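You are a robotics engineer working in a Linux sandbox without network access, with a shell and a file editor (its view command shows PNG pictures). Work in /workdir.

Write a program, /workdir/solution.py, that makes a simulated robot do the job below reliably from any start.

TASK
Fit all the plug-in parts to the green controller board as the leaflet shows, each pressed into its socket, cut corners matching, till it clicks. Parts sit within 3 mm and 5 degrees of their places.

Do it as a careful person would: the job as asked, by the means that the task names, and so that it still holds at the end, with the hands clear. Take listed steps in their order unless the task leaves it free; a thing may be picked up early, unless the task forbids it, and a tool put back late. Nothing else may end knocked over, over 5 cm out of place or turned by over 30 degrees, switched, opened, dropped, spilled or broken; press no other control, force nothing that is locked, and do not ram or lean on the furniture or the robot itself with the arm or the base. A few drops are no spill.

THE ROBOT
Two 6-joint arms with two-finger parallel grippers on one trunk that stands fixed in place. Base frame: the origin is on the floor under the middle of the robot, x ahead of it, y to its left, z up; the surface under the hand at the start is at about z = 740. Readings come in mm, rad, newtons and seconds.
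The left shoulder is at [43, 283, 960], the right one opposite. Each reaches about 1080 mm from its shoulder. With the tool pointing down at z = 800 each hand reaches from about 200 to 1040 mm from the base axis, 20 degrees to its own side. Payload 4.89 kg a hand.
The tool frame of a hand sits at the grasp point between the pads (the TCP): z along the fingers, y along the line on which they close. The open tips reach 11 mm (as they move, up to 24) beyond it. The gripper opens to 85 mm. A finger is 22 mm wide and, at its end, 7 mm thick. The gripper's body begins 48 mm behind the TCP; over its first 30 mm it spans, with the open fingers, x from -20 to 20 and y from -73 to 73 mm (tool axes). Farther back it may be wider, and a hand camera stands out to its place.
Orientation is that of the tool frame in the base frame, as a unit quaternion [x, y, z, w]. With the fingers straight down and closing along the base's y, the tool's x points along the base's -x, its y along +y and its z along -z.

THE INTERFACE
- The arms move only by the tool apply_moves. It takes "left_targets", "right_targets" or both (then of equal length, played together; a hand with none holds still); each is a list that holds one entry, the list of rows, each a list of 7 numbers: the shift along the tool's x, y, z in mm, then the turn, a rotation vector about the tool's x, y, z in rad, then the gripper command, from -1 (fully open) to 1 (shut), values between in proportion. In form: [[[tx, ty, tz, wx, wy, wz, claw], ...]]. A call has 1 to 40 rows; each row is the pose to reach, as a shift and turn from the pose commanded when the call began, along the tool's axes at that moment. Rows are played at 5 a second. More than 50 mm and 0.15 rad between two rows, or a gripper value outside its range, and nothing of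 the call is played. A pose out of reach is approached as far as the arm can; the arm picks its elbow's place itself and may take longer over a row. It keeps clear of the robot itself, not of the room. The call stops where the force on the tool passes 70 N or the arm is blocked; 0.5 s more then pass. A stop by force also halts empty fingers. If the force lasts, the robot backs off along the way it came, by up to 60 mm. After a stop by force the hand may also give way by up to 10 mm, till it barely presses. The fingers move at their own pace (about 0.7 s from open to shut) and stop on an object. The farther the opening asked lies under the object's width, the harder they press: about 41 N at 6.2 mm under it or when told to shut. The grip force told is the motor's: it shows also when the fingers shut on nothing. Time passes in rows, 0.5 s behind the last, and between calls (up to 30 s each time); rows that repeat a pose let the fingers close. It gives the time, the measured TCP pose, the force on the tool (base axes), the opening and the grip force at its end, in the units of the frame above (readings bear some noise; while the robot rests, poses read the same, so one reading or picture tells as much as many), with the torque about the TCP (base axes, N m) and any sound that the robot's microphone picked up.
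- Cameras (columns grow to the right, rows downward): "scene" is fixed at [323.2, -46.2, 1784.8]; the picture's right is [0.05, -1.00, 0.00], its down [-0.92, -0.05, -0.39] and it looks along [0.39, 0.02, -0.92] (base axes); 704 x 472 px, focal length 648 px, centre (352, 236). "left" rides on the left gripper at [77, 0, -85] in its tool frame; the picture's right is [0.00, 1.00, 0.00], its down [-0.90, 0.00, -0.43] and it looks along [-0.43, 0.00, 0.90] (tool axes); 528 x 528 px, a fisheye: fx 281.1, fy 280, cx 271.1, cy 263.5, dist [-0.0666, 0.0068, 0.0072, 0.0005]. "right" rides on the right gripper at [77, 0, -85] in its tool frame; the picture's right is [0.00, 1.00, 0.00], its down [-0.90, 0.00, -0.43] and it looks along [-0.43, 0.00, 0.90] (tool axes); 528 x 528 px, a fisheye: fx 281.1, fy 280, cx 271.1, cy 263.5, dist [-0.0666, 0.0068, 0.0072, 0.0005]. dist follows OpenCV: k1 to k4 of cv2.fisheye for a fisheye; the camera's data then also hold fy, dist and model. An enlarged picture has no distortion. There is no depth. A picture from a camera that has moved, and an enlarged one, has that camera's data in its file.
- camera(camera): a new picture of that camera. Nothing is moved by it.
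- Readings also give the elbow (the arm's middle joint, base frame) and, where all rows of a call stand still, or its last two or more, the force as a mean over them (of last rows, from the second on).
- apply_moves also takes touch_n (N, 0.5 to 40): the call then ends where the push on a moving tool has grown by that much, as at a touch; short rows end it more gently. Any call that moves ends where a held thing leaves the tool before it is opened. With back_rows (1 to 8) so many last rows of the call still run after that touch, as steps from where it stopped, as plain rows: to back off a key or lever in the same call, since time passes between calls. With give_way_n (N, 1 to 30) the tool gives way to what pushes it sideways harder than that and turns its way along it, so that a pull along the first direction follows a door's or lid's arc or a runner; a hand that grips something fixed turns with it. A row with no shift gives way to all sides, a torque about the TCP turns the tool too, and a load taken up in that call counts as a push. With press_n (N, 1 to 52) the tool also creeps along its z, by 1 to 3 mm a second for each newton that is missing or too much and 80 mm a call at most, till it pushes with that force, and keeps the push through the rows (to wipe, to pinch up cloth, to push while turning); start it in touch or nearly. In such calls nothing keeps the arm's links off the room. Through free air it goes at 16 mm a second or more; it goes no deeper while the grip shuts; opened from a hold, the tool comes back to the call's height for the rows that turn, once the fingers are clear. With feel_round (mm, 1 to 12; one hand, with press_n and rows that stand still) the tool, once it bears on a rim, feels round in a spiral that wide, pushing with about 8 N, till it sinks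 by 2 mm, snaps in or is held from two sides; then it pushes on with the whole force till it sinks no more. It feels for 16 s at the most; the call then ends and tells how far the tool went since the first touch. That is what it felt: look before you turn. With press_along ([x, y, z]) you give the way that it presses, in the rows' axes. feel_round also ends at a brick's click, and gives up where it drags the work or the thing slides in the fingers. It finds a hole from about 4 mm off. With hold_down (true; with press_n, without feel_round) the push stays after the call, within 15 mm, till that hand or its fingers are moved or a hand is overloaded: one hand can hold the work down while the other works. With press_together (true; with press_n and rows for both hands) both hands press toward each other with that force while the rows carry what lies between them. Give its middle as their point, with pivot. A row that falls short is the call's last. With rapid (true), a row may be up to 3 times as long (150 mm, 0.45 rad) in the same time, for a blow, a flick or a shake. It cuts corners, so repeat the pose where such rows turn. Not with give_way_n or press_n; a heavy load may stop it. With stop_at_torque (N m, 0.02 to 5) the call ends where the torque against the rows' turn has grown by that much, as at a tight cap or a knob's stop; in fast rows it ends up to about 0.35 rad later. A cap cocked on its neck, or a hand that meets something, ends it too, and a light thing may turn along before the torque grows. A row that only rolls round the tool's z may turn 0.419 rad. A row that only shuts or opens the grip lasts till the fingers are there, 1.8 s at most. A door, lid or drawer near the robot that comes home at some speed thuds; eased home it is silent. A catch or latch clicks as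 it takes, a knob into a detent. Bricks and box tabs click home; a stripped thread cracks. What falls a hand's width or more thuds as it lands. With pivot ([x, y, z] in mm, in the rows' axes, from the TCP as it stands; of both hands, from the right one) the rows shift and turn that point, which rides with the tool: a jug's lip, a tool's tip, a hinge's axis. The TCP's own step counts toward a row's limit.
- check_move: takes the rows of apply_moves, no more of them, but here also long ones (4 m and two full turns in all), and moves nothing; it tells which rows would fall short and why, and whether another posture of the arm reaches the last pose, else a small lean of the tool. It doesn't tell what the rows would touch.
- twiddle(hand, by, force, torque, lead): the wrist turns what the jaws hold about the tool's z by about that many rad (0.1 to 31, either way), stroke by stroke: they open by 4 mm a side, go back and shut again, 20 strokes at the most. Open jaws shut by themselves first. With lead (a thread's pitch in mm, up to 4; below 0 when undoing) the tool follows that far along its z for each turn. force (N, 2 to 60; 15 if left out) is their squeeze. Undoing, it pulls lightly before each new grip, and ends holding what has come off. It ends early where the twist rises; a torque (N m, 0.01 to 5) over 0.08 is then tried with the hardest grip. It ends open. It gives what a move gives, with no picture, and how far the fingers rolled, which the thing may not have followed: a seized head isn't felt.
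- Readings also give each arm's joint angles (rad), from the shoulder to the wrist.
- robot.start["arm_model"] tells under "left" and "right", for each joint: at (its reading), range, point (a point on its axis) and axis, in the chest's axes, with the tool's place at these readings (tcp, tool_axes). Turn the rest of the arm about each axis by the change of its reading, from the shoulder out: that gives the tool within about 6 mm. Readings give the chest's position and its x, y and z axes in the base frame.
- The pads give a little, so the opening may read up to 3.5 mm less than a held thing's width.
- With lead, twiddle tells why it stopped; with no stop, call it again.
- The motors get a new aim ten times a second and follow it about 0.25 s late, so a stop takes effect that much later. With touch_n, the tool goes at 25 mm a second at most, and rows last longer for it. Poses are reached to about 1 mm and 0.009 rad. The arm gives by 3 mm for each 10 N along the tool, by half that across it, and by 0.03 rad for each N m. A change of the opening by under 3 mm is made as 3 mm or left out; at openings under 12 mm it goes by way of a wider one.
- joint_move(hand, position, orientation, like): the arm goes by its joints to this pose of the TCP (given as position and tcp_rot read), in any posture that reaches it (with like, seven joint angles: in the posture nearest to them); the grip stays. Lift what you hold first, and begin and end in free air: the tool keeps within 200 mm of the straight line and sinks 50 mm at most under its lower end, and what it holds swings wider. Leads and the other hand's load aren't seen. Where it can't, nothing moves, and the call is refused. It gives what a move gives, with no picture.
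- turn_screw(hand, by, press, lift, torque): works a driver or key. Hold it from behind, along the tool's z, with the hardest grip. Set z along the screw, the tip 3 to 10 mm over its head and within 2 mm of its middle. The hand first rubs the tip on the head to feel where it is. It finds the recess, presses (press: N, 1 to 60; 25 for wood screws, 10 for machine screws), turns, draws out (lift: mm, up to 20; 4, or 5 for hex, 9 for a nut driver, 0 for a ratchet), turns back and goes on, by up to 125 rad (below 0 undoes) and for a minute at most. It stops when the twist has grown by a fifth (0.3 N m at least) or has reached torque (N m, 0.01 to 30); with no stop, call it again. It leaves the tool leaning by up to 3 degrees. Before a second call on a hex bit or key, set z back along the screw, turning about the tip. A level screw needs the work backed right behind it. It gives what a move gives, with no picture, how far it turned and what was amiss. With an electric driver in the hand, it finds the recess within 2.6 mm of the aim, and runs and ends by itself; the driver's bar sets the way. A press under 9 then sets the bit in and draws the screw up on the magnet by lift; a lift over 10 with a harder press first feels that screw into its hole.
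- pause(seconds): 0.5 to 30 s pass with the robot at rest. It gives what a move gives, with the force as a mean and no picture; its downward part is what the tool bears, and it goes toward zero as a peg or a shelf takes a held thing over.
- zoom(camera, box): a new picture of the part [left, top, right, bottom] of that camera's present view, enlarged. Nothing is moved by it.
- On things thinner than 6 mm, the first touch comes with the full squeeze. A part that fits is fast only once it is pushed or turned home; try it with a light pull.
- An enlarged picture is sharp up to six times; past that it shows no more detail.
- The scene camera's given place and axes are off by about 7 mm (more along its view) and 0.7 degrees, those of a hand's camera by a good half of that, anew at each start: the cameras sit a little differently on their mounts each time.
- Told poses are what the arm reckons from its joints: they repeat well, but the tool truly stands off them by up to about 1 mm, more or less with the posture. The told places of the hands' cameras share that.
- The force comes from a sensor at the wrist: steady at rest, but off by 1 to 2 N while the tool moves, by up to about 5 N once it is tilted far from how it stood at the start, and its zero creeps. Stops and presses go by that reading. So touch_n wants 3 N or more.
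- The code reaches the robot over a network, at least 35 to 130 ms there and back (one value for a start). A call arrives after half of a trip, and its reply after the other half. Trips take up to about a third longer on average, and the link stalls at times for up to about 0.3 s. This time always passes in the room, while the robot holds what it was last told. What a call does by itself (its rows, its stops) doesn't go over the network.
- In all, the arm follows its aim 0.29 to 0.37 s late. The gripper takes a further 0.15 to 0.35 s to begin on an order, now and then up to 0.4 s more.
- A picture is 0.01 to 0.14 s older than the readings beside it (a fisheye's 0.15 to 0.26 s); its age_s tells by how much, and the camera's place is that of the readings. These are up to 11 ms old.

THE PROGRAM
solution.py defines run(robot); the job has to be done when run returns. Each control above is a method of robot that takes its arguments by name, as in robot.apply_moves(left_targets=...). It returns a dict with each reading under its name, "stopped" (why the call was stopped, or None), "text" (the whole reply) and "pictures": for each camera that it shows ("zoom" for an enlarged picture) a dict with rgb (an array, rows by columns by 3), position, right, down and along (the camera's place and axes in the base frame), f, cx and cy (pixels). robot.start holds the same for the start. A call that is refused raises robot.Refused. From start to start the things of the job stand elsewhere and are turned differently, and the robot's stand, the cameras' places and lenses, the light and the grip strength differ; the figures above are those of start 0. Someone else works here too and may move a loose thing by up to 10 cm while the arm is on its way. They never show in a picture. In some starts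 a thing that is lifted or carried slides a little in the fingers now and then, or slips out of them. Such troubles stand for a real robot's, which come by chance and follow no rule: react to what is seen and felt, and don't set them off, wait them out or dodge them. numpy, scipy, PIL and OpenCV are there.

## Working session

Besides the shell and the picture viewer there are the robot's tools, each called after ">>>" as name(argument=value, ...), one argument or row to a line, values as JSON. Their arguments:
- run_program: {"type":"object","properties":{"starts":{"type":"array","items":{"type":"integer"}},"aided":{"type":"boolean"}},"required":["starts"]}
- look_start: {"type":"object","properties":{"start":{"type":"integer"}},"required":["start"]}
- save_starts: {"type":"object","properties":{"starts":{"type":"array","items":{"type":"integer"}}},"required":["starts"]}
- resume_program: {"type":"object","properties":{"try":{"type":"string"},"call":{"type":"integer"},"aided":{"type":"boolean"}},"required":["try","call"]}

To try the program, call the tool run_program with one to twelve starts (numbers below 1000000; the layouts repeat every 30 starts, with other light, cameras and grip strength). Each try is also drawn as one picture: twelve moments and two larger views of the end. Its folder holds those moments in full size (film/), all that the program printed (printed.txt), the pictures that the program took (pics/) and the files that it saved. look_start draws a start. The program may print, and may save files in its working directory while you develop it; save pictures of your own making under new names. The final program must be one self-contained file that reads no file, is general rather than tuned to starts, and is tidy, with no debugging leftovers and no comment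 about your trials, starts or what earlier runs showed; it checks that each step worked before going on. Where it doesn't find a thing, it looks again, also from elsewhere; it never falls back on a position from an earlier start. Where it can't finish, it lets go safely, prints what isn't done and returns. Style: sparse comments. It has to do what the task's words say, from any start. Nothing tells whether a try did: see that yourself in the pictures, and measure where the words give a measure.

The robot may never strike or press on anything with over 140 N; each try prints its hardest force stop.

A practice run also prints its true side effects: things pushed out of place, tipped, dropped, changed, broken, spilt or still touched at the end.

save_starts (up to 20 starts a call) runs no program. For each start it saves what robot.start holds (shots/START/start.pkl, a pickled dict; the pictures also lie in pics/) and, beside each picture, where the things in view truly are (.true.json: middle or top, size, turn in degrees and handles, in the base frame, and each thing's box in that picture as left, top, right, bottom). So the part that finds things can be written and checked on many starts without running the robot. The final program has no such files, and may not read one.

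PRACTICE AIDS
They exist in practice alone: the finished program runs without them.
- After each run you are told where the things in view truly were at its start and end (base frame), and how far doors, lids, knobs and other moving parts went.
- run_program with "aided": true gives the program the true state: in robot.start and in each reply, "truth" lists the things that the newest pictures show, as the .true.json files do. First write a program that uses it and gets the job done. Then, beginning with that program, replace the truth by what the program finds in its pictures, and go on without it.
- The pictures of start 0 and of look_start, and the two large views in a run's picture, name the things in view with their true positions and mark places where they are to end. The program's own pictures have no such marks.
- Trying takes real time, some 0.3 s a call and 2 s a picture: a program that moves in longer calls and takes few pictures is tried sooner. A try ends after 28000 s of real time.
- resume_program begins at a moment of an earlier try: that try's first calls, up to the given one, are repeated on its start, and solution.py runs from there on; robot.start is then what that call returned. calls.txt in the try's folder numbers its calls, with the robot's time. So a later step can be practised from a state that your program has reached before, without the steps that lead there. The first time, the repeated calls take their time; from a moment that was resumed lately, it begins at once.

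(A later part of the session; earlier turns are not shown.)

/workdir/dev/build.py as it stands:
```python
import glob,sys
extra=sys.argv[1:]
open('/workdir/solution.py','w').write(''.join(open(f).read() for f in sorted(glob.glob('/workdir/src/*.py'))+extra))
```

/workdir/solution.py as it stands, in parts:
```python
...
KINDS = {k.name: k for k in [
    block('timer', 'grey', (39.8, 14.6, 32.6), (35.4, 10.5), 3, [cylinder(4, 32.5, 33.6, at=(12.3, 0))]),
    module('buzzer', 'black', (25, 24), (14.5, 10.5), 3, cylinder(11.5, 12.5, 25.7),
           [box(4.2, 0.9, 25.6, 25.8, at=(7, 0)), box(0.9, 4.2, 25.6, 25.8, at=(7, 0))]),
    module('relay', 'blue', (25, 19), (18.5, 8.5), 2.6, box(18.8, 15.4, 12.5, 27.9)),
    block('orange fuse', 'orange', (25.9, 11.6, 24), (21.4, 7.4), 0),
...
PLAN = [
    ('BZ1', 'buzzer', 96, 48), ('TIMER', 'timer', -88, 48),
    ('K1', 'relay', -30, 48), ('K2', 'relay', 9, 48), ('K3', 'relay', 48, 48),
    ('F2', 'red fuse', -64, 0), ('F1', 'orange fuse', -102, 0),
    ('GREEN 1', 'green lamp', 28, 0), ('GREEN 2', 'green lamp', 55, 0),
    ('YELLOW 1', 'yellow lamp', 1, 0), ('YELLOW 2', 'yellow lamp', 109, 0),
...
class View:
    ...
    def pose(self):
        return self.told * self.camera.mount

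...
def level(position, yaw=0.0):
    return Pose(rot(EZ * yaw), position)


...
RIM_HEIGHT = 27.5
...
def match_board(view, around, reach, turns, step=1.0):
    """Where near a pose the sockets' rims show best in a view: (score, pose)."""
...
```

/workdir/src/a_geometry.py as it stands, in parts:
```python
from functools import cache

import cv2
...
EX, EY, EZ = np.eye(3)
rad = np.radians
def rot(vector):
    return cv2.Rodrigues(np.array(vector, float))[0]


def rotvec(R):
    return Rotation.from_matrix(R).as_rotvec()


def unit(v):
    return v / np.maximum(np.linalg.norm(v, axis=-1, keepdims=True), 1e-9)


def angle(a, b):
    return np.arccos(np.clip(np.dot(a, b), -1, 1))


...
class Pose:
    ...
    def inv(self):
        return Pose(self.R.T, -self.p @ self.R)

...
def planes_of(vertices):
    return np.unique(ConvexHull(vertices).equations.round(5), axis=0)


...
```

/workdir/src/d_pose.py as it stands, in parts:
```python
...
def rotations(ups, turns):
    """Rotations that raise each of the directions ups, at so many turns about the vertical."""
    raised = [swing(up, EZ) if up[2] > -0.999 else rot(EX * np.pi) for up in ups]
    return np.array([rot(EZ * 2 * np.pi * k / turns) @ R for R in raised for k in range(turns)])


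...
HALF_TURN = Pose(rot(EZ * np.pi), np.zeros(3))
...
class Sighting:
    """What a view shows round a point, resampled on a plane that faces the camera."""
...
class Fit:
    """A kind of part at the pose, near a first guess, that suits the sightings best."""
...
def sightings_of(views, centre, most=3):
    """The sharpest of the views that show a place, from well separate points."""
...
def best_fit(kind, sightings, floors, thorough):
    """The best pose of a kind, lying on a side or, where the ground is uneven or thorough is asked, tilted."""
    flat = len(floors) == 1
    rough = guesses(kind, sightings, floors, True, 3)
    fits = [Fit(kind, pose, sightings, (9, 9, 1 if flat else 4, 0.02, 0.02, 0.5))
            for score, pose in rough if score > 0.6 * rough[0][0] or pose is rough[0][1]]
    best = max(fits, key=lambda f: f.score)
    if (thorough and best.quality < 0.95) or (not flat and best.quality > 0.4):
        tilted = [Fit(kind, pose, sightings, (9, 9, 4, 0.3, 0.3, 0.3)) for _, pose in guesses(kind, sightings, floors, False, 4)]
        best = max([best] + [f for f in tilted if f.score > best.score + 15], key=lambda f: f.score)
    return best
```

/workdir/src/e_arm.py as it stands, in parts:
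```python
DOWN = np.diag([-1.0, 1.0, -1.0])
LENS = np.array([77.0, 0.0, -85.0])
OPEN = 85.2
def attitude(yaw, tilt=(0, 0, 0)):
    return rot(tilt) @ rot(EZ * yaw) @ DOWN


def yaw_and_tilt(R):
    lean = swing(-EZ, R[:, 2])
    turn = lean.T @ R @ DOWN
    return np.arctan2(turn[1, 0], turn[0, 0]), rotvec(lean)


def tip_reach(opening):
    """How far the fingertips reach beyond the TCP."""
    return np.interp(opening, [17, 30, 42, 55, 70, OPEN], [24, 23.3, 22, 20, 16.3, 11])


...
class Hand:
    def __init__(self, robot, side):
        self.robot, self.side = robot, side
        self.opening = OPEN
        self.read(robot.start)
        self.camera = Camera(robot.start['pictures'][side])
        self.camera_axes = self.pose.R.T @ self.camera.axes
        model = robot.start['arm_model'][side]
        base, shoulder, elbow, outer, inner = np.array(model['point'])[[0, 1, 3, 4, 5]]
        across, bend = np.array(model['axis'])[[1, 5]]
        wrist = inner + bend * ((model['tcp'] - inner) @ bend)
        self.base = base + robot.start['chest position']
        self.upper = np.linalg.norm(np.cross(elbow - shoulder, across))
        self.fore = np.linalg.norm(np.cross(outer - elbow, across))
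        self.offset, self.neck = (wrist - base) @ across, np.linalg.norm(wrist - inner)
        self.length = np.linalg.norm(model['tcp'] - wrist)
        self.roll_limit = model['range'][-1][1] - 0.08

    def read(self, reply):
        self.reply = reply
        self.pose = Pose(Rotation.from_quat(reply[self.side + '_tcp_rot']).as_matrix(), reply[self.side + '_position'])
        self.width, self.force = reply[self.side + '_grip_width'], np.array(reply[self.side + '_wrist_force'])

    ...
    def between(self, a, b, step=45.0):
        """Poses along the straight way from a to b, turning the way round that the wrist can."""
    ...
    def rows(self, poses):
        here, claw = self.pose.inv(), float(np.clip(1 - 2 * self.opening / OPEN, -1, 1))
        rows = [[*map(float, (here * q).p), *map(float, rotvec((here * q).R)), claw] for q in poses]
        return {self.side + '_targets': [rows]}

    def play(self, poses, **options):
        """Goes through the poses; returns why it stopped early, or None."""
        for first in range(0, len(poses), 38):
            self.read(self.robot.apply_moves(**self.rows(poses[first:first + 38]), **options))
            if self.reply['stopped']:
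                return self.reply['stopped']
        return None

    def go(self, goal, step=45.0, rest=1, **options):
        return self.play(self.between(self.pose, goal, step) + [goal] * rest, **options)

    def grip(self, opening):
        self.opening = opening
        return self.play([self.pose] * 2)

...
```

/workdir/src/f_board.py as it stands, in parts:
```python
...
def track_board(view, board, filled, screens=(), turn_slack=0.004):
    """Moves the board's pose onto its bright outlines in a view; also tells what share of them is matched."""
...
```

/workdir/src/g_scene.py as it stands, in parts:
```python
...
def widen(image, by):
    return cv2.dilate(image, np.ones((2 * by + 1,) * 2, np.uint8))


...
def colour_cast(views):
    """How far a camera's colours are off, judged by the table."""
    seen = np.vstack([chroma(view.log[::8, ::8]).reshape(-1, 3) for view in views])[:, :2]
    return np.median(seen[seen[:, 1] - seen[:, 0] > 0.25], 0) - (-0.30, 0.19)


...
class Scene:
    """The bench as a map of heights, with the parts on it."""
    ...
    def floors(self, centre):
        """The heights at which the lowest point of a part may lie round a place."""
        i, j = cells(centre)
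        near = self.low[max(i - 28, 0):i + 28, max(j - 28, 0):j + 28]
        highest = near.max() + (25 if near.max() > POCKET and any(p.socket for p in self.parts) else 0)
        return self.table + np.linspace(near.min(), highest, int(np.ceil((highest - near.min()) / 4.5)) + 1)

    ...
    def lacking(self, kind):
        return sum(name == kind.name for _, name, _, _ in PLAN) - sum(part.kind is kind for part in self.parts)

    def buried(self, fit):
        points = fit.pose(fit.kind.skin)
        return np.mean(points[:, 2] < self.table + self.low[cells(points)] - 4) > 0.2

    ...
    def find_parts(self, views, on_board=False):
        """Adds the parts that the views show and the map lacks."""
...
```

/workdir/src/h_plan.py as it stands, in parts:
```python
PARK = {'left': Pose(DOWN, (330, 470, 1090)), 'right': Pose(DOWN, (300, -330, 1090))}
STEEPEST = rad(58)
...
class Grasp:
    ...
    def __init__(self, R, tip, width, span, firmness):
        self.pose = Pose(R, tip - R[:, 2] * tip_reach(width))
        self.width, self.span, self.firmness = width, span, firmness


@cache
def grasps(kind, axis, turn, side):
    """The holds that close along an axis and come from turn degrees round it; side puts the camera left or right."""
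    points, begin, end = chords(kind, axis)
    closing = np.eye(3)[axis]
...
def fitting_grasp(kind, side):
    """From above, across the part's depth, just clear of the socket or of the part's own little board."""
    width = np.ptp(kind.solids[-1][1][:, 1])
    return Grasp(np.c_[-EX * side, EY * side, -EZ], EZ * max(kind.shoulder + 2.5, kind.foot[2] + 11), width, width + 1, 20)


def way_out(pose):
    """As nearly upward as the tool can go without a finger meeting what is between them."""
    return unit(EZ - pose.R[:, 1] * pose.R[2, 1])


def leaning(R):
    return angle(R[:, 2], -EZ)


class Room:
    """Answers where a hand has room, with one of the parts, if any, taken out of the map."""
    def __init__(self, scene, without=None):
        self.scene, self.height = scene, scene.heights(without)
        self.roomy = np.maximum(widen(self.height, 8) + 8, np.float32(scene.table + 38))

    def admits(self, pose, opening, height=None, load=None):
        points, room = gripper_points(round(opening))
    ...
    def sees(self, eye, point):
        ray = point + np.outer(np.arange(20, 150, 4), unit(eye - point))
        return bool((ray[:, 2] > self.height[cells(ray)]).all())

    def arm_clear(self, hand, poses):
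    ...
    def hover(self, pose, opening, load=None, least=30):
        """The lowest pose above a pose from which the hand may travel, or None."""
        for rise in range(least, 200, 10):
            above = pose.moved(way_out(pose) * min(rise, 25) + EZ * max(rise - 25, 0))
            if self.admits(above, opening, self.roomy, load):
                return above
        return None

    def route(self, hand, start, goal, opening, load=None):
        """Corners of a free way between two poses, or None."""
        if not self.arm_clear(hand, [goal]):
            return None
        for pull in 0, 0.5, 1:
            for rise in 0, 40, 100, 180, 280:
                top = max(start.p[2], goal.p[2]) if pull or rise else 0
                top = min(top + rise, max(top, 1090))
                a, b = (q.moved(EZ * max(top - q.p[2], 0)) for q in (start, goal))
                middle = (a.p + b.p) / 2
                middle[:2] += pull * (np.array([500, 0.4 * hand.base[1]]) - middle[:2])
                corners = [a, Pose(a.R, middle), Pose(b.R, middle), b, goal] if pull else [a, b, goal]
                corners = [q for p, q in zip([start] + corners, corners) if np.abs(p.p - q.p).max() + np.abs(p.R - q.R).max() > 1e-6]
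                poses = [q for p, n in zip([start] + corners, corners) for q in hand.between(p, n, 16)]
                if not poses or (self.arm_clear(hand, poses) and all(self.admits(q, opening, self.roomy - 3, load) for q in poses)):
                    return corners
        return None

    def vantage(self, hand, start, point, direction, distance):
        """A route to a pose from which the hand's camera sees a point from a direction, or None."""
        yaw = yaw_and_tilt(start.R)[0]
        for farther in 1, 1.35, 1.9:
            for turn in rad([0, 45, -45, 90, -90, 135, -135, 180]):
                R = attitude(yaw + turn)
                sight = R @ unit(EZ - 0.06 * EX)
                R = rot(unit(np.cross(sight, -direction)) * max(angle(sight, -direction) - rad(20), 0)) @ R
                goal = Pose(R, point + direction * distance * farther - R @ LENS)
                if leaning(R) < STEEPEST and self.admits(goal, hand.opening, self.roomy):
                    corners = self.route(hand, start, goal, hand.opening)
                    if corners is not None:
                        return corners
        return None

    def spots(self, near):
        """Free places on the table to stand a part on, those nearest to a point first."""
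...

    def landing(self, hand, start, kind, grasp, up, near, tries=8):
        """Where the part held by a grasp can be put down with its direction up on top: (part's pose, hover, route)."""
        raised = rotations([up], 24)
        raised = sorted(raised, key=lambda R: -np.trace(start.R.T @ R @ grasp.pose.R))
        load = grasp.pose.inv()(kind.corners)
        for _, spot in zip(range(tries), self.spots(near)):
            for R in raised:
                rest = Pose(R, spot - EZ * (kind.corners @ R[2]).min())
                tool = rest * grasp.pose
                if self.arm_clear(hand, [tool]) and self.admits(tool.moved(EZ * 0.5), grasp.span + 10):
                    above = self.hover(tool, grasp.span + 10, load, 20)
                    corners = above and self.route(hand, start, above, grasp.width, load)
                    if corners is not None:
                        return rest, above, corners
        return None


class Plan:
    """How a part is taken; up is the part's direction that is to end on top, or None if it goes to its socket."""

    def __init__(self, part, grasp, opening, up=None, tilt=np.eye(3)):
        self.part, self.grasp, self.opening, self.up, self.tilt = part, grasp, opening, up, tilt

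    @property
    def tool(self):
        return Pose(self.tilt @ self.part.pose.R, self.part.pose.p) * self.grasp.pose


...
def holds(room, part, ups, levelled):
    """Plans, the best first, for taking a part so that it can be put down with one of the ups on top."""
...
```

```bash
cd /workdir; python3 - <<'EOF'
p='src/d_pose.py';s=open(p).read()
s=s.replace("(9, 9, 1 if flat else 4, 0.02, 0.02, 0.5)","(9, 9, 0.3 if flat else 4, 0.02, 0.02, 0.5)")
s=s.replace('''key=lambda f: f.score)
    return best
''','''key=lambda f: f.score)
    best.pose = best.pose.moved(EZ * max(floors[0] - best.pose(kind.corners)[:, 2].min(), 0))
    return best
''')
s+='''

def key_side(fit, sightings, expected):
    """Of a fit's pose and that pose turned round, the one whose cut corners show, or else the expected one."""
    turned = fit.pose * HALF_TURN
    margin = 6 * np.sign((expected.R * (fit.pose.R - turned.R)).sum())
    if fit.kind.keyed:
        a, b = (Fit(fit.kind, pose, sightings, (3, 3, 3, 0.1, 0.1, 0.1), reaches=(1.6, 1, 0.7)) for pose in (fit.pose, turned))
        margin += a.score - b.score
    return fit.pose if margin >= 0 else turned


def fit_in_hand(kind, tool, held, view):
    """A part between the fingers: it can slide along them and swivel about the line on which they close."""
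    def tried(shift, turn):
        guess = tool * Pose(rot(EY * turn) @ held.R, held.p + shift)
        return Fit(kind, guess, sightings, (1.2, 0.25, 1.2, 0.02, 0.06, 0.02), axes=tool.R)

    sightings = [Sighting(view, tool(held.p))]
    unmoved = tried(np.zeros(3), 0)
    reach = (-4, 0, 4) if unmoved.edge_share > 0.5 else (-8, -4, 0, 4, 8)
    turns = (-14, 0, 14) if unmoved.edge_share > 0.5 else (-42, -28, -14, 0, 14, 28, 42)
    moved = max((tried(np.array([x, 0, z]), rad(turn)) for x in reach for z in reach for turn in turns), key=lambda f: f.score)
    return moved if moved.score > unmoved.score + 30 else unmoved
'''
open(p,'w').write(s)

p='src/e_arm.py';s=open(p).read()
s=s.replace('''    def go(self, goal, step=45.0, rest=1, **options):
        return self.play(self.between(self.pose, goal, step) + [goal] * rest, **options)

''','''    def can(self, poses):
        some = poses[::-(len(poses) // 30 + 2)][::-1]
        return 'every row is in reach' in self.robot.check_move(**self.rows(some))['text']

    def follow(self, corners, step=45.0):
        legs = zip([self.pose] + corners, corners)
        return self.play([q for a, b in legs for q in self.between(a, b, step) + [b, b]])

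    def feel(self, corners, beyond, force=4.0):
        """Follows the corners and goes on past the last until it touches, slowly at the end; tells how far it is short."""
        goal = corners[-1]
        way = unit(goal.p - ([self.pose] + corners)[-2].p)
        corners = [self.pose, *corners[:-1], goal.moved(-5 * way)]
        poses = [q for a, b in zip(corners, corners[1:]) for q in self.between(a, b, 5)]
        poses += [goal.moved(way * k) for k in (-3.5, *np.arange(-2, beyond + 0.1))]
        touched = self.play(poses + poses[-1:], touch_n=force) is not None
        return touched, (goal.p - self.pose.p) @ way

    def press(self, force, along, rows=8, **options):
        """Pushes along a direction, then takes the push off again; tells whether something clicked."""
        free, clicked = self.force, False
        self.play([self.pose] * rows, press_n=force, press_along=[float(v) for v in along @ self.pose.R], **options)
        for _ in range(4):
            clicked |= 'snap' in str(self.reply.get('heard'))
            excess = self.force - free
            if np.linalg.norm(excess) < 4:
                break
            self.play([self.pose.moved(excess * [0.13, 0.13, 0.26])] * 3)
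        return clicked

''')
open(p,'w').write(s)

p='src/h_plan.py';s=open(p).read()
s=s.replace('''                if not poses or (self.arm_clear(hand, poses) and all(self.admits(q, opening, self.roomy - 3, load) for q in poses)):
                    return corners
''','''                if not poses or (self.arm_clear(hand, poses) and all(self.admits(q, opening, self.passable, load) for q in poses)
                                 and (start is not hand.pose or hand.can(poses))):
                    return corners
''')
s=s.replace('''np.float32(scene.table + 38))
''','''np.float32(scene.table + 38))
        self.passable = np.maximum(widen(self.height, 4) + 4, np.float32(scene.table + 30))
''')
s=s.replace('''    def vantage(self, hand, start, point, direction, distance):''','''    def vantage(self, hand, point, direction, distance):''')
s=s.replace("yaw = yaw_and_tilt(start.R)[0]","yaw = yaw_and_tilt(hand.pose.R)[0]")
s=s.replace('''                if leaning(R) < STEEPEST and self.admits(goal, hand.opening, self.roomy):
                    corners = self.route(hand, start, goal, hand.opening)''','''                if leaning(R) < STEEPEST and self.admits(goal, hand.opening, self.roomy) and self.sees(goal(LENS), point):
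                    corners = self.route(hand, hand.pose, goal, hand.opening)''')
a=s.index('    def landing');b=s.index('class Plan')
s=s[:a]+'''    def landing(self, hand, start, kind, grasp, up, skip=0):
        """Where a held part can be put down with its direction up on top: (the part's pose, the route), or None."""
        homeward = unit(np.array([-0.6, np.sign(hand.base[1]), 0]))
        raised = sorted(rotations([up], 24), key=lambda R: -np.trace(start.R.T @ R @ grasp.pose.R) - 4 * homeward @ R[:, 2])
        load = grasp.pose.inv()(kind.corners)
        near = self.scene.board.p + [-150, np.clip(start.p[1] - self.scene.board.p[1], -90, 90), 0]
        for spot in islice(self.spots(near), skip, skip + 8):
            for R in raised:
                rest = Pose(R, spot - EZ * (kind.corners @ R[2]).min())
                tool = rest * grasp.pose
                if self.arm_clear(hand, [tool]) and self.admits(tool.moved(EZ * 1.2), grasp.span + 10):
                    above = self.hover(tool, grasp.span + 10, load, 20)
                    corners = above and self.route(hand, start, above, grasp.width, load)
                    if corners is not None:
                        return rest, corners
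        return None

    def way_to(self, hand, plan):
        """The route to the pose from which a hand carries out a plan, or None if any of it has no room."""
        tool, kind = plan.tool, plan.part.kind
        steps = [tool.moved(way_out(tool) * k) for k in (0, 8, 16)]
        if not (self.arm_clear(hand, [tool]) and all(self.admits(q, plan.opening) for q in steps)):
            return None
        above = self.hover(tool, plan.opening, plan.grasp.pose.inv()(kind.corners))
        if above is None or (plan.up is not None and not self.landing(hand, above, kind, plan.grasp, plan.up)):
            return None
        return self.route(hand, hand.pose, above, plan.opening)


'''+s[b:]
s=s.replace('''        self.width, self.span, self.firmness = width, span, firmness
''','''        self.width, self.span, self.firmness = width, span, firmness

    def shifted(self, pose):
        grasp = copy(self)
        grasp.pose = pose
        return grasp
''')
s+='''

def choices(room, part, skip):
    """Groups of plans for a part: fit it, stand it up, move it into the open, or squeeze it level to move it."""
    if part.upright and skip % 4 < 3:
        fitting = [fitting_grasp(part.kind, side) for side in (1, -1)]
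        yield [Plan(part, grasp, grasp.span + gap) for gap in (11, 5) for grasp in fitting[::1 - skip % 2 * 2]]
    if part.upright or skip % 3 < 2:
        yield holds(room, part, [EZ], False)
    yield holds(room, part, part.kind.rests[:4], False)
    yield holds(room, part, part.kind.rests[:4], True)
'''
open(p,'w').write(s)
p='src/a_geometry.py';s=open(p).read()
s=s.replace("from functools import cache\n","from copy import copy\nfrom functools import cache\nfrom itertools import islice\n")
open(p,'w').write(s)
EOF
cat > src/i_job.py <<'EOF'


SWEEP_ROWS = (510, 470), (610, 650), (720, 830)
SWEEP_COLUMNS = {'left': ((80, 80), (250, 260), (400, 440)), 'right': ((-80, -80), (-210, -260), (-330, -440))}
BENCH_MIDDLE = np.array([600.0, 0.0, 740.0])
SEATED = 6.3


class Mishap(Exception):
    """A step didn't work out."""


class Job:
    def __init__(self, robot):
        self.hands = left, right = Hand(robot, 'left'), Hand(robot, 'right')
        left.other, right.other = right, left
        self.hand = self.scene = None
        self.part = self.grasp = self.lost_at = None
        self.setbacks = 0

    @property
    def fitted(self):
        return {part.socket[0]: part for part in self.scene.parts if part.socket} if self.scene else {}

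    @property
    def load(self):
        return self.grasp and self.grasp.pose.inv()(self.part.kind.corners)

    def room(self):
        return Room(self.scene, self.part)

    # Moving

    def move(self, corners, step=45.0):
        if corners is None:
            raise Mishap('no free way for the arm')
        stopped = self.hand.follow(corners, step)
        if stopped or (corners and np.linalg.norm(self.hand.pose.p - corners[-1].p) > 5):
            raise Mishap(stopped or 'the arm fell short')

    def reach(self, goal):
        self.move(self.room().route(self.hand, self.hand.pose, goal, self.hand.width, self.load))

    def rise(self):
        hand = self.hand
        above = self.room().hover(hand.pose, hand.width, self.load, 0) or hand.pose.moved(EZ * 100)
        height = above.p[2] - hand.pose.p[2]
        if height > 0:
            self.move([hand.pose.moved(way_out(hand.pose) * min(height, 25)), above][:1 + (height > 26)], 12)

    def park(self):
        hand, goal = self.hand, PARK[self.hand.side]
        corners = self.room().route(hand, hand.pose, goal, hand.width) if self.scene else [goal]
        self.move([hand.pose.moved(EZ * max(goal.p[2] - hand.pose.p[2], 0)), goal] if corners is None else corners)

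    def use(self, hand):
        if self.hand not in (None, hand):
            self.park()
        self.hand = hand

    def look(self, point, direction, distance, radius):
        """A view of a point from about that direction, in a list that is empty if the hand can't get there."""
        room = self.room()
        for steeper in 0, 0.5, 2:
            corners = room.vantage(self.hand, point, unit(direction + EZ * steeper), distance)
            if corners is not None:
                self.move(corners)
                return [self.hand.view(point, radius)]
        return []

    # Getting to know the bench

    def sweep(self, hand):
        """Views of a hand's half of the bench from a safe height, and one view of the bench's middle."""
        self.use(hand)
        self.park()
        close, wide, middle = [], [], None
        for row, (x, look_x) in enumerate(SWEEP_ROWS):
            for y, look_y in SWEEP_COLUMNS[hand.side][::1 if row == 1 else -1]:
                self.move([Pose(DOWN, (x, y, 1080))])
                target = np.array([look_x, look_y, BENCH_MIDDLE[2]])
                close.append(hand.view(target, 190))
                if row == 1 and abs(y) < 100:
                    middle = hand.view(BENCH_MIDDLE, 300)
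                elif row != 1 and abs(y) > 300:
                    wide.append(hand.view(target + [-30, np.sign(y) * 120, 0], 330))
        hand.camera.cast = colour_cast(close)
        return close, wide, middle

    def table_height(self):
        hand, scene = self.hand, self.scene
        spot = next(self.room().spots(scene.board.p - EX * 150))
        goal = Pose(DOWN, spot + EZ * tip_reach(20))
        hand.opening = 20
        self.reach(goal.moved(EZ * 60))
        hand.feel([goal.moved(EZ * 8), goal.moved(EZ * 3)], 14)
        height = hand.pose.p[2] - tip_reach(hand.width)
        self.rise()
        return height

    def calibrate(self, hand):
        """Learns how the hand's camera sits and where the board is for this hand; returns the views taken."""
        self.use(hand)
        board, views = self.scene.board, []
        board = board.moved(EZ * (self.table_height() + RIM_HEIGHT - board.p[2]))
        hand.opening = OPEN
        for angles in ((0, 10), (80, -12), (-80, 25), (0, -15)), ((40, 20), (-40, -10), (0, 0)):
            for yaw, lean in rad(angles):
                R = rot(EZ * yaw) @ rot(-EY * lean) @ DOWN
                goal = Pose(R, board.p - R @ (LENS + rot(-EY * rad(10)) @ EZ * 290))
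                corners = self.room().route(hand, hand.pose, goal, OPEN)
                if corners is not None:
                    self.move(corners)
                    views.append(hand.view(board.p, 150))
            if len(views) > 2:
                hand.board, good = calibrate(hand.camera, views, board, 0.15)
                if good:
                    return views
        raise Mishap("the board's sockets can't be made out")

    def survey(self):
        """Maps the bench, the board and the parts, keeping only what is known to be fitted."""
        fitted = self.fitted
        sweeps = {hand: self.sweep(hand) for hand in sorted(self.hands, key=lambda h: h is not self.hand)}
        close, wide = ([view for sweep in sweeps.values() for view in sweep[k]] for k in (0, 1))
        middles = [sweep[2] for sweep in sweeps.values()]
        if all(hand.board for hand in self.hands):
            for hand, (_, _, middle) in sweeps.items():
                rough = match_board(middle, hand.board, 120, rad(np.arange(-45, 46, 1.5)), 2.0, fitted)[1]
                hand.board = track_board(middle, rough, fitted, turn_slack=0.03)[0]
        else:
            around = level(BENCH_MIDDLE + EZ * RIM_HEIGHT)
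            found = [match_board(view, around, 200, rad(np.arange(0, 360, 3)), 2.0) for view in middles]
            self.scene = Scene(close + wide + middles, max(found, key=lambda f: f[0])[1])
            for hand in list(sweeps)[::-1]:
                close += self.calibrate(hand)
        left, right = (hand.board for hand in self.hands)
        self.scene = Scene(close[:18] + wide + middles, Pose(left.R, (left.p + right.p) / 2))
        for part in fitted.values():
            part.pose = seat(self.scene.board, part.socket)
            self.scene.parts.append(part)
        self.scene.find_parts(close, on_board=self.setbacks > 0)

    def forget(self, part, place):
        self.scene.parts.remove(part)
        self.part, self.grasp, self.lost_at = None, None, place

    def search_round(self):
        place, self.lost_at = np.r_[self.lost_at[:2], self.scene.table + 10], None
        views = [view for side in ((-0.25, 0.3, 1), (0.1, 0, 1), (-0.25, -0.3, 1)) for view in self.look(place, np.array(side), 300, 170)]
        self.scene.find_parts(views, on_board=True)

    def examine(self, part):
        """Takes a close look at a part from two sides, to know its pose and the side of its cut corners."""
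        top = part.pose.R[:, 2] * [1, 1, 0]
        if np.linalg.norm(top) > 0.5:
            side, slant = unit(np.cross(EZ, top)), EZ - 0.3 * unit(top)
        else:
            side, slant = part.pose.R[:, 0] * 1.5, EZ
        views = [view for k in (0.5, -0.5) for view in self.look(part.pose.p, slant + k * side, 170, 55)]
        if len(views) < 2:
            views += self.look(part.pose.p, EZ - 0.5 * EX, 200, 55)
        sightings = sightings_of(views, part.pose.p)
        fit = sightings and best_fit(part.kind, sightings, self.scene.floors(part.pose.p), True)
        if not fit or fit.quality < 0.6 or self.scene.buried(fit):
            self.scene.false_finds.append((part.kind, part.pose.p))
            self.forget(part, part.pose.p)
            raise Mishap(f'the {part.kind.name} is not where it was seen')
        part.pose, part.examined = key_side(fit, sightings, part.pose), True

    # Handling a part

    def plan(self, part):
        """The hand, the plan and the route for the next thing to do with a part."""
        room = self.room()
        hands = sorted(self.hands, key=lambda h: abs(h.base[1] - part.pose.p[1]) - 300 * (h is self.hand))
        for plans in choices(room, part, self.setbacks):
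            first = 0 if not plans or plans[0].up is None else self.setbacks * (len(plans) // 7 + 1) % len(plans)
            for hand in hands:
                for plan in plans[first:] + plans[:first]:
                    corners = room.way_to(hand, plan)
                    if corners is not None:
                        return hand, plan, corners
        raise Mishap(f'no room to take the {part.kind.name}')

    def last_look(self, plan):
        """Makes sure from just above that the part is still there, and aims at it."""
        hand, part = self.hand, plan.part
        if self.room().sees(hand.pose(LENS), part.pose.p):
            sightings = [Sighting(hand.view(part.pose.p, 45), part.pose.p)]
            fit = Fit(part.kind, part.pose, sightings, (2, 2, 0.15, 0.01, 0.01, 0.06))
            if fit.edge_share < 0.4 - 0.05 * self.setbacks or np.linalg.norm(fit.pose.p - part.pose.p) > 4:
                raise Mishap(f'the {part.kind.name} is not as expected')
            part.pose = fit.pose

    def take(self, plan, corners):
        hand, part = self.hand, plan.part
        hand.grip(plan.opening)
        self.move(corners)
        self.last_look(plan)
        tool = plan.tool
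        entry = tool.moved(way_out(tool) * 22)
        self.move([Pose(tool.R, [*entry.p[:2], hand.pose.p[2]])])
        touched, short = hand.feel([entry, tool], 0)
        if touched and short > 2.5:
            raise Mishap('the fingers met something')
        if touched:
            hand.play([hand.pose.moved(way_out(tool) * 1.5)] * 2)
        part.examined = False
        hand.grip(max(plan.grasp.width - 9, 0))
        if not -3.6 < hand.width - plan.grasp.width < 2:
            hand.grip(plan.opening)
            raise Mishap(f"the fingers didn't close on the {part.kind.name} as meant")
        held = hand.pose.inv() * Pose(plan.tilt @ part.pose.R, part.pose.p)
        expected = plan.grasp.pose.inv()
        held = Pose(expected.R, [held.p[0], expected.p[1], held.p[2]])
        self.grasp, self.gripped = plan.grasp.shifted(held.inv()), hand.width
        self.rise()

    def holding(self):
        return self.hand.width > self.hand.opening + 2

    def check_hold(self, view=None):
        """Finds how the part sits between the fingers; tells whether it has shifted."""
        hand, before = self.hand, self.grasp.pose.inv()
        if not self.holding():
            raise Mishap(f'the {self.part.kind.name} has slipped out')
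        fit = fit_in_hand(self.part.kind, hand.pose, before, view or hand.view(hand.pose(before.p), 45))
        held = hand.pose.inv() * fit.pose
        self.grasp = self.grasp.shifted(held.inv())
        return np.linalg.norm(held.p - before.p) > 1.5 or np.linalg.norm(rotvec(held.R @ before.R.T)) > rad(4)

    def release(self, gap):
        self.hand.grip(self.grasp.span + gap)
        self.part.pose, self.grasp = self.hand.pose * self.grasp.pose.inv(), None
        self.rise()

    def put_down(self, up):
        """Puts the held part on a free place of the table, if it can with its direction up on top."""
        hand, part, room = self.hand, self.part, self.room()
        rest = None
        for _ in range(4):
            if not self.check_hold() and rest:
                break
            on_top = self.grasp.pose.R @ hand.pose.R[2]
            ups = [up, *sorted(part.kind.rests, key=lambda u: -u @ on_top)[:3], on_top]
            landings = (room.landing(hand, hand.pose, part.kind, self.grasp, u, self.setbacks) for u in ups)
            rest, corners = next(filter(None, landings), (None, None))
            self.move(corners)
        tool = rest * self.grasp.pose
        self.move([Pose(tool.R, [*tool.p[:2], hand.pose.p[2]])])
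        touched, short = hand.feel([tool], 4, 3.5)
        if short > 5:
            self.rise()
            raise Mishap('the place for the part is not free')
        self.release(10)
        part.pose, part.examined = rest, touched and abs(short) < 2.5

    # Fitting a part

    def line_up(self, socket):
        """Brings the held part over its socket and returns the tool's pose with the part's foot at the rim."""
        hand, part, room = self.hand, self.part, self.room()

        def at_rim():
            return seat(hand.board, socket).moved(EZ * SEATED) * self.grasp.pose

        self.reach(room.hover(at_rim(), self.grasp.width, self.load))
        view = hand.view(seat(hand.board, socket).p, 70)
        self.check_hold(view)
        poses = [(other.kind, other.pose) for other in self.fitted.values()] + [(part.kind, hand.pose * self.grasp.pose.inv())]
        board, share = track_board(view, hand.board, self.fitted, [planes_of(pose(kind.corners)) for kind, pose in poses])
        if share > 0.5:
            hand.board = board
        elif self.board_doubts == 0:
            self.board_doubts = 1
            raise Mishap('the board is not as expected')
        tool = at_rim()
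        if leaning(tool.R) > rad(12) or not room.admits(tool.moved(-EZ * (SEATED - 1.5)), self.grasp.width + 5):
            raise Mishap(f'the {part.kind.name} has shifted in the fingers')
        self.move([Pose(tool.R, [*tool.p[:2], hand.pose.p[2]])])
        return tool

    def enter(self, tool, spread):
        """Lowers the plug into its socket, feeling for the hole if need be; returns (it is in, it has clicked)."""
        hand = self.hand
        _, short = hand.feel([tool], SEATED)
        clicked = 'snap' in str(hand.reply.get('heard'))
        if -3.2 < short < 4 and not clicked:
            clicked = hand.press(12, -EZ, 2, feel_round=spread)
        return clicked or hand.pose.p[2] < tool.p[2] - 3.2, clicked

    def press_on_top(self, socket):
        hand, kind = self.hand, self.part.kind
        hand.grip(0)
        top = seat(hand.board, socket)(np.array([-3.5 * (kind.name == 'timer'), 0, kind.solids[-1][1][:, 2].max()]))
        tool = Pose(attitude(yaw_and_tilt(hand.pose.R)[0]), top + EZ * tip_reach(0))
        self.move([tool.moved(EZ * 20)])
        touched, short = hand.feel([tool], 3)
        clicked = touched and short < 4 and any(hand.press(force, -EZ, 10) for force in (30, 42, 52))
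        self.rise()
        return clicked

    def fit(self, socket):
        hand, part = self.hand, self.part
        for attempt in range(4):
            if attempt == 2 and part.kind.keyed:
                self.grasp = self.grasp.shifted(HALF_TURN * self.grasp.pose)
            inside, clicked = self.enter(self.line_up(socket), 3 + attempt % 2 * 2)
            if inside:
                break
            self.rise()
        else:
            raise Mishap(f"the {part.kind.name} doesn't go in")
        clicked = clicked or any(hand.press(force, -EZ) for force in (18, 28, 38, 48))
        self.release(7)
        part.pose = seat(hand.board, socket)
        if not self.seated(part):
            raise Mishap(f"the {part.kind.name} doesn't sit in its socket")
        if not clicked and not self.press_on_top(socket):
            print(f'{socket[0]}: pressed with all the force, but no click was heard')
        part.socket = socket

    def seated(self, part):
        sightings = [Sighting(self.hand.view(part.pose.p, 45), part.pose.p)]
        fit = Fit(part.kind, part.pose, sightings, (1, 1, 1, 0.03, 0.03, 0.03))
        return fit.edge_share > 0.3 and np.linalg.norm(fit.pose.p - part.pose.p) < 3

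    # The job

    def advance(self, socket):
        """Does the next thing that brings a part into a socket."""
        kind = KINDS[socket[1]]
        self.part = None
        if self.lost_at is not None:
            self.search_round()
        loose = [part for part in self.scene.parts if part.kind is kind and not part.socket]
        if not loose or self.board_doubts == 1:
            self.board_doubts *= 2
            self.survey()
            if not any(part.kind is kind and not part.socket for part in self.scene.parts):
                raise Mishap(f'no {kind.name} in sight')
            return
        loose.sort(key=lambda part: np.linalg.norm(part.pose.p - self.scene.board.p + EX * 150) - 300 * part.upright)
        part = self.part = loose[self.setbacks // 5 % len(loose)]
        if not part.examined:
            self.use(min(self.hands, key=lambda h: abs(h.base[1] - part.pose.p[1]) - 200 * (h is self.hand)))
            self.examine(part)
        hand, plan, corners = self.plan(part)
        self.use(hand)
        self.take(plan, corners)
        if plan.up is None:
            self.fit(socket)
        else:
            self.put_down(plan.up)

    def recover(self):
        """Gets the hand empty and up into free air."""
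        hand, part = self.hand, self.part
        if part:
            part.examined = False
        if self.grasp:
            hand.play([hand.pose] * 2)
            if not self.holding():
                self.forget(part, hand.pose.p)
        try:
            self.rise()
            if self.grasp:
                self.put_down(EZ)
        except Mishap as mishap:
            print('while recovering:', mishap)
            if self.grasp:
                self.let_go()

    def let_go(self):
        hand = self.hand
        if self.holding():
            hand.feel([hand.pose.moved(EZ * (self.scene.table - hand.pose(self.load)[:, 2].min()))], 3)
            hand.grip(hand.width + 12)
        self.forget(self.part, hand.pose.p)
        hand.follow([hand.pose.moved(EZ * 60)], 12)

    def fill(self, socket):
        self.setbacks = self.board_doubts = 0
        for _ in range(24):
            try:
                self.advance(socket)
            except Mishap as mishap:
                print(f'{socket[0]}: {mishap}')
                self.setbacks += 1
                self.recover()
            if socket[0] in self.fitted or self.setbacks > 11:
                return

    def run(self):
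        for hand in self.hands:
            self.hand = hand
            self.park()
        self.survey()
        for socket in PLAN:
            self.fill(socket)
        self.part = None
        self.park()


def seat(board, socket):
    """The pose of a part that is fitted to a socket."""
    _, name, x, y = socket
    return board * level(np.array([x, y, -SEATED]) - KINDS[name].foot)


def run(robot):
    job = Job(robot)
    try:
        job.run()
    except Mishap as mishap:
        print('Giving up:', mishap)
    missing = [label for label, _, _, _ in PLAN if label not in job.fitted]
    print('Not done: ' + ', '.join(missing) if missing else 'All parts are fitted.')
EOF
sed -i "s/        self.opening = OPEN$/        self.opening, self.board = OPEN, None/" src/e_arm.py
cat > dev/x_debug.py <<'EOF'


# ---- development tracing
import pickle,time,traceback
np.set_printoptions(precision=1,suppress=True,linewidth=200)
class Tap:
    def __init__(s,r): s.r=r;s.start=r.start;s.t=0;s.n=0;s.Refused=r.Refused;s.truth={}
    def __getattr__(s,n):
        def f(**kw):
            r=getattr(s.r,n)(**kw);s.n+=1
            s.t=r.get('time',s.t)
            if n=='zoom': s.pics=getattr(s,'pics',0)+1
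            if r.get('truth'): s.truth=r['truth']
            if r.get('heard') or (r.get('stopped') and 'as much as was asked' not in r['stopped'] and 'sank' not in r['stopped']): log('   !',r.get('heard'),str(r.get('stopped'))[:150],{k:v for k,v in kw.items() if 'targets' not in k and k!='press_along'})
            if n=='check_move' and 'every row is in reach' not in r['text']: log('   check:',r['text'][:160].replace('\n',' '))
            return r
        return f
LOG=open('log.txt','w')
def log(*a):
    print('%6.1f #%d p%d'%(TAP.t,TAP.n,getattr(TAP,'pics',0)),*a,file=LOG,flush=True)
def vs_truth(kind,pose):
    T=[t for t in TAP.truth if all(w in t['name'] for w in kind.name.split())]
    if not T: return ''
    t=min(T,key=lambda t:np.linalg.norm(pose.p-t['centre']))
    return 'err %s tilt %s/%.0f'%(pose.p-t['centre'],t.get('tilt'),np.degrees(angle(pose.R[:,2],EZ)))
def wrap(o,name,after=None,before=None):
    g=isinstance(o,dict);f=o[name] if g else getattr(o,name)
    def w(*a,**k):
        t=time.process_time()
        if before: before(*a)
        r=f(*a,**k)
        if after: after(r,time.process_time()-t,*a)
        return r
    o.__setitem__(name,w) if g else setattr(o,name,w)
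LAST={}
def keepfit(r,t,s,*a): LAST['fit']=s
wrap(Fit,'__init__',keepfit)
def q(f): return 'e%.2f c%.2f'%(f.edge_share,f.colour_share)
wrap(globals(),'best_fit',lambda r,t,*a:LAST.update(best=r))
wrap(globals(),'calibrate',lambda r,t,c,V,*a:log('calib',len(V),r[0].p,r[1],c.mount.p,np.degrees(rotvec(c.mount.R))))
wrap(globals(),'track_board',lambda r,t,v,b,*a:log('  track',r[0].p-b.p,'%.2f deg share %.2f'%(np.degrees(rotvec(r[0].R@b.R.T)[2]),r[1])))
wrap(globals(),'fit_in_hand',lambda r,t,k,tool,held,v:log('  hold',q(r),(tool.inv()*r.pose).p-held.p,np.degrees(rotvec((tool.inv()*r.pose).R@held.R.T)),vs_truth(k,r.pose),'cpu %.1f'%t))
wrap(globals(),'key_side',lambda r,t,f,S,e:log('examine',f.kind.name,r.p,'up',r.R[2],q(f),len(S),'moved',r.p-e.p,'flip' if (r.R*e.R).sum()<1 else '',vs_truth(f.kind,r)))
wrap(Job,'table_height',lambda r,t,s:log('table',s.hand.side,'%.2f'%r))
wrap(Job,'survey',lambda r,t,s:log('survey cpu %.0f'%t,len(s.scene.parts),'lack',[k.name for k in KINDS.values() if s.scene.lacking(k)]))
wrap(Job,'search_round',lambda r,t,s:log('search cpu %.0f'%t,'lack',[k.name for k in KINDS.values() if s.scene.lacking(k)]))
wrap(Job,'plan',lambda r,t,s,p:log('plan',r[0].side,'fit' if r[1].up is None else 'stand' if r[1].up[2]>.9 else 'shift',p.pose.p,'w%.1f f%.0f gap%.0f lean%.0f'%(r[1].grasp.width,r[1].grasp.firmness,r[1].opening-r[1].grasp.span,np.degrees(leaning(r[1].tool.R))),'dn' if r[1].tool.R[2,0]<0 else 'up','cpu %.1f'%t))
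wrap(Job,'last_look',lambda r,t,s,p:log('  last',*((q(LAST['fit']),p.part.pose.p-LAST['p'],vs_truth(p.part.kind,p.part.pose)) if LAST['fit'] else ('hidden',))),lambda s,p:LAST.update(p=p.part.pose.p,fit=None))
wrap(Job,'seated',lambda r,t,s,p:log('  seated',r,q(LAST['fit']),LAST['fit'].pose.p-p.pose.p,vs_truth(p.kind,p.pose)))
wrap(Job,'take',lambda r,t,s,p,c:log('  took w%.1f'%s.gripped))
wrap(Job,'enter',lambda r,t,s,tool,sp:log('  enter',r,s.hand.pose.p-tool.p))
wrap(Job,'fill',None,lambda s,k:log('=====',k[0]))
wrap(Job,'recover',None,lambda s:log('RECOVER',str(sys.exc_info()[1]),*[n+' '+q(LAST[n]) for n in('fit','best') if LAST.get(n)]))
wrap(Hand,'feel',lambda r,t,s,*a:log('  feel',r[0],'%.1f'%r[1],s.force))
wrap(Hand,'press',lambda r,t,s,f,*a:log('  press',f,r,s.pose.p-LAST['pp'],s.force),lambda s,*a:LAST.update(pp=s.pose.p))
import sys
_run=run
def run(robot):
    global TAP
    TAP=Tap(robot)
    try: _run(TAP)
    except Exception: traceback.print_exc(file=LOG);traceback.print_exc(limit=-2);LOG.flush()
    log('end cpu %.0f'%time.process_time())
EOF
python3 dev/build.py dev/x_debug.py; python3 -c "
import ast;ast.parse(open('solution.py').read())"; python3 -m pyflakes solution.py 2>&1 | head
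```

```text
python3.13: No module named pyflakes
```

```bash
cd /workdir; python3 - <<'EOF'
p='src/i_job.py';s=open(p).read()
s=s.replace("hand.grip(max(plan.grasp.width - 9, 0))","hand.grip(0)")
s=s.replace("return self.hand.width > self.hand.opening + 2","return self.hand.width > 4")
open(p,'w').write(s)
EOF
python3 dev/build.py dev/x_debug.py
```

```text
(no output)
```

>>> run_program(
  starts=[0],
  aided=true,
)

```text
start 0: the program crashed; ended at 10 s after 5 calls; force stops 0; side effects: none; picture: runs/013_start0/film.png
truly, at the start (base frame, mm): grey timer module middle [713.0, -333.0, 752.0], turned 10.0 degrees; blue relay board middle [724.0, -433.0, 749.0], turned 115.0 degrees; blue relay board middle [485.0, 153.0, 749.0], turned -9.0 degrees; blue relay board middle [802.0, 235.0, 749.0], turned -24.0 degrees; black buzzer board middle [800.0, 190.0, 753.0], turned -1.0 degrees; orange fuse carrier middle [793.0, 129.0, 746.0], turned -155.0 degrees; red fuse carrier middle [503.0, -91.0, 746.0], turned -6.0 degrees; red lamp board middle [632.0, 385.0, 748.0], turned 22.0 degrees; yellow lamp board middle [929.0, -189.0, 748.0], turned 28.0 degrees; green lamp board middle [828.0, 417.0, 748.0], turned 129.0 degrees; green lamp board middle [803.0, 50.0, 748.0], turned 10.0 degrees; red lamp board middle [575.0, -199.0, 748.0], turned 86.0 degrees; yellow lamp board middle [664.0, 266.0, 755.0], turned 155.0 degrees; white coding block middle [682.0, -266.0, 753.0], turned -79.0 degrees; orange terminal block middle [532.0, 323.0, 747.0], turned -109.0 degrees; grey terminal block middle [499.0, -225.0, 747.0], turned -69.0 degrees
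truly, at the end (base frame, mm): grey timer module middle [713.0, -333.0, 752.0], turned 10.0 degrees; blue relay board middle [724.0, -433.0, 749.0], turned 115.0 degrees; blue relay board middle [485.0, 153.0, 749.0], turned -9.0 degrees; blue relay board middle [802.0, 235.0, 749.0], turned -24.0 degrees; black buzzer board middle [800.0, 190.0, 753.0], turned -1.0 degrees; orange fuse carrier middle [793.0, 129.0, 746.0], turned -155.0 degrees; red fuse carrier middle [503.0, -91.0, 746.0], turned -6.0 degrees; red lamp board middle [632.0, 385.0, 748.0], turned 22.0 degrees; yellow lamp board middle [929.0, -189.0, 748.0], turned 28.0 degrees; green lamp board middle [828.0, 417.0, 748.0], turned 129.0 degrees; green lamp board middle [803.0, 50.0, 748.0], turned 10.0 degrees; red lamp board middle [575.0, -199.0, 748.0], turned 86.0 degrees; yellow lamp board middle [664.0, 266.0, 755.0], turned 155.0 degrees; white coding block middle [682.0, -266.0, 753.0], turned -79.0 degrees; orange terminal block middle [532.0, 323.0, 747.0], turned -109.0 degrees; grey terminal block middle [499.0, -225.0, 747.0], turned -69.0 degrees
Traceback (most recent call last):
  File "solution.py", line 723, in view
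    picture = self.robot.zoom(camera=self.side, box=box)['pictures']['zoom']
              ~~~~~~~~~~~~~~~^^^^^^^^^^^^^^^^^^^^^^^^^^^
  File "solution.py", line 1699, in f
    if n=='zoom': s.pics=getattr(s,'pics',0)+1
                         ~~~~~~~~~~~~~~~~~~~^~
TypeError: unsupported operand type(s) for +: 'function' and 'int'
Traceback (most recent call last):
  File "solution.py", line 1750, in run
    log('end cpu %.0f'%time.process_time())
    ~~~^^^^^^^^^^^^^^^^^^^^^^^^^^^^^^^^^^^^
  File "solution.py", line 1707, in log
    print('%6.1f #%d p%d'%(TAP.t,TAP.n,getattr(TAP,'pics',0)),*a,file=LOG,flush=True)
          ~~~~~~~~~~~~~~~^~~~~~~~~~~~~~~~~~~~~~~~~~~~~~~~~~~~
TypeError: %d format: a real number is required, not function
```

```bash
cd /workdir; sed -i "s/s.truth={}$/s.truth={};s.pics=0/" dev/x_debug.py; python3 dev/build.py dev/x_debug.py
```

```text
(no output)
```

>>> run_program(
  starts=[0],
  aided=true,
)

```text
start 0: the program ran to its end; ended at 5695 s after 5066 calls; force stops 0; side effects: none; picture: runs/014_start0/film.png
truly, at the start (base frame, mm): grey timer module middle [713.0, -333.0, 752.0], turned 10.0 degrees; blue relay board middle [724.0, -433.0, 749.0], turned 115.0 degrees; blue relay board middle [485.0, 153.0, 749.0], turned -9.0 degrees; blue relay board middle [802.0, 235.0, 749.0], turned -24.0 degrees; black buzzer board middle [800.0, 190.0, 753.0], turned -1.0 degrees; orange fuse carrier middle [793.0, 129.0, 746.0], turned -155.0 degrees; red fuse carrier middle [503.0, -91.0, 746.0], turned -6.0 degrees; red lamp board middle [632.0, 385.0, 748.0], turned 22.0 degrees; yellow lamp board middle [929.0, -189.0, 748.0], turned 28.0 degrees; green lamp board middle [828.0, 417.0, 748.0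], turned 129.0 degrees; green lamp board middle [803.0, 50.0, 748.0], turned 10.0 degrees; red lamp board middle [575.0, -199.0, 748.0], turned 86.0 degrees; yellow lamp board middle [664.0, 266.0, 755.0], turned 155.0 degrees; white coding block middle [682.0, -266.0, 753.0], turned -79.0 degrees; orange terminal block middle [532.0, 323.0, 747.0], turned -109.0 degrees; grey terminal block middle [499.0, -225.0, 747.0], turned -69.0 degrees
truly, at the end (base frame, mm): grey timer module middle [472.0, 39.0, 756.0], turned 90.0 degrees; blue relay board middle [431.0, -111.0, 754.0], turned 120.0 degrees; blue relay board middle [708.0, 40.0, 775.0], turned -90.0 degrees; blue relay board middle [708.0, 1.0, 775.0], turned -89.0 degrees; black buzzer board middle [709.0, -86.0, 774.0], turned -90.0 degrees; orange fuse carrier middle [659.0, 112.0, 774.0], turned -90.0 degrees; red fuse carrier middle [403.0, -48.0, 752.0], turned -89.0 degrees; red lamp board middle [512.0, 145.0, 748.0], turned -149.0 degrees; yellow lamp board middle [661.0, -99.0, 777.0], turned -89.0 degrees; green lamp board middle [661.0, -45.0, 777.0], turned -89.0 degrees; green lamp board middle [660.0, -18.0, 777.0], turned -89.0 degrees; red lamp board middle [660.0, 36.0, 777.0], turned -89.0 degrees; yellow lamp board middle [660.0, 9.0, 777.0], turned -89.0 degrees; white coding block middle [611.0, 115.0, 774.0], turned -89.0 degrees; orange terminal block middle [612.0, 43.0, 773.0], turned -89.0 degrees; grey terminal block middle [612.0, 3.0, 773.0], turned -90.0 degrees
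TIMER: the timer doesn't go in
TIMER: no free way for the arm
TIMER: no free way for the arm
K3: no free way for the arm
K3: no free way for the arm
K3: no free way for the arm
F2: the arm fell short
F2: the red fuse doesn't go in
F2: the arm fell short
F2: the fingers met something
F2: the arm fell short
F2: the red fuse is not where it was seen
F2: the red fuse doesn't go in
F1: the orange fuse doesn't go in
F1: the orange fuse doesn't go in
RED 1: the red lamp has shifted in the fingers
RED 2: the red lamp is not as expected
RED 2: the red lamp is not where it was seen
Not done: TIMER, K3, F2, RED 2
```

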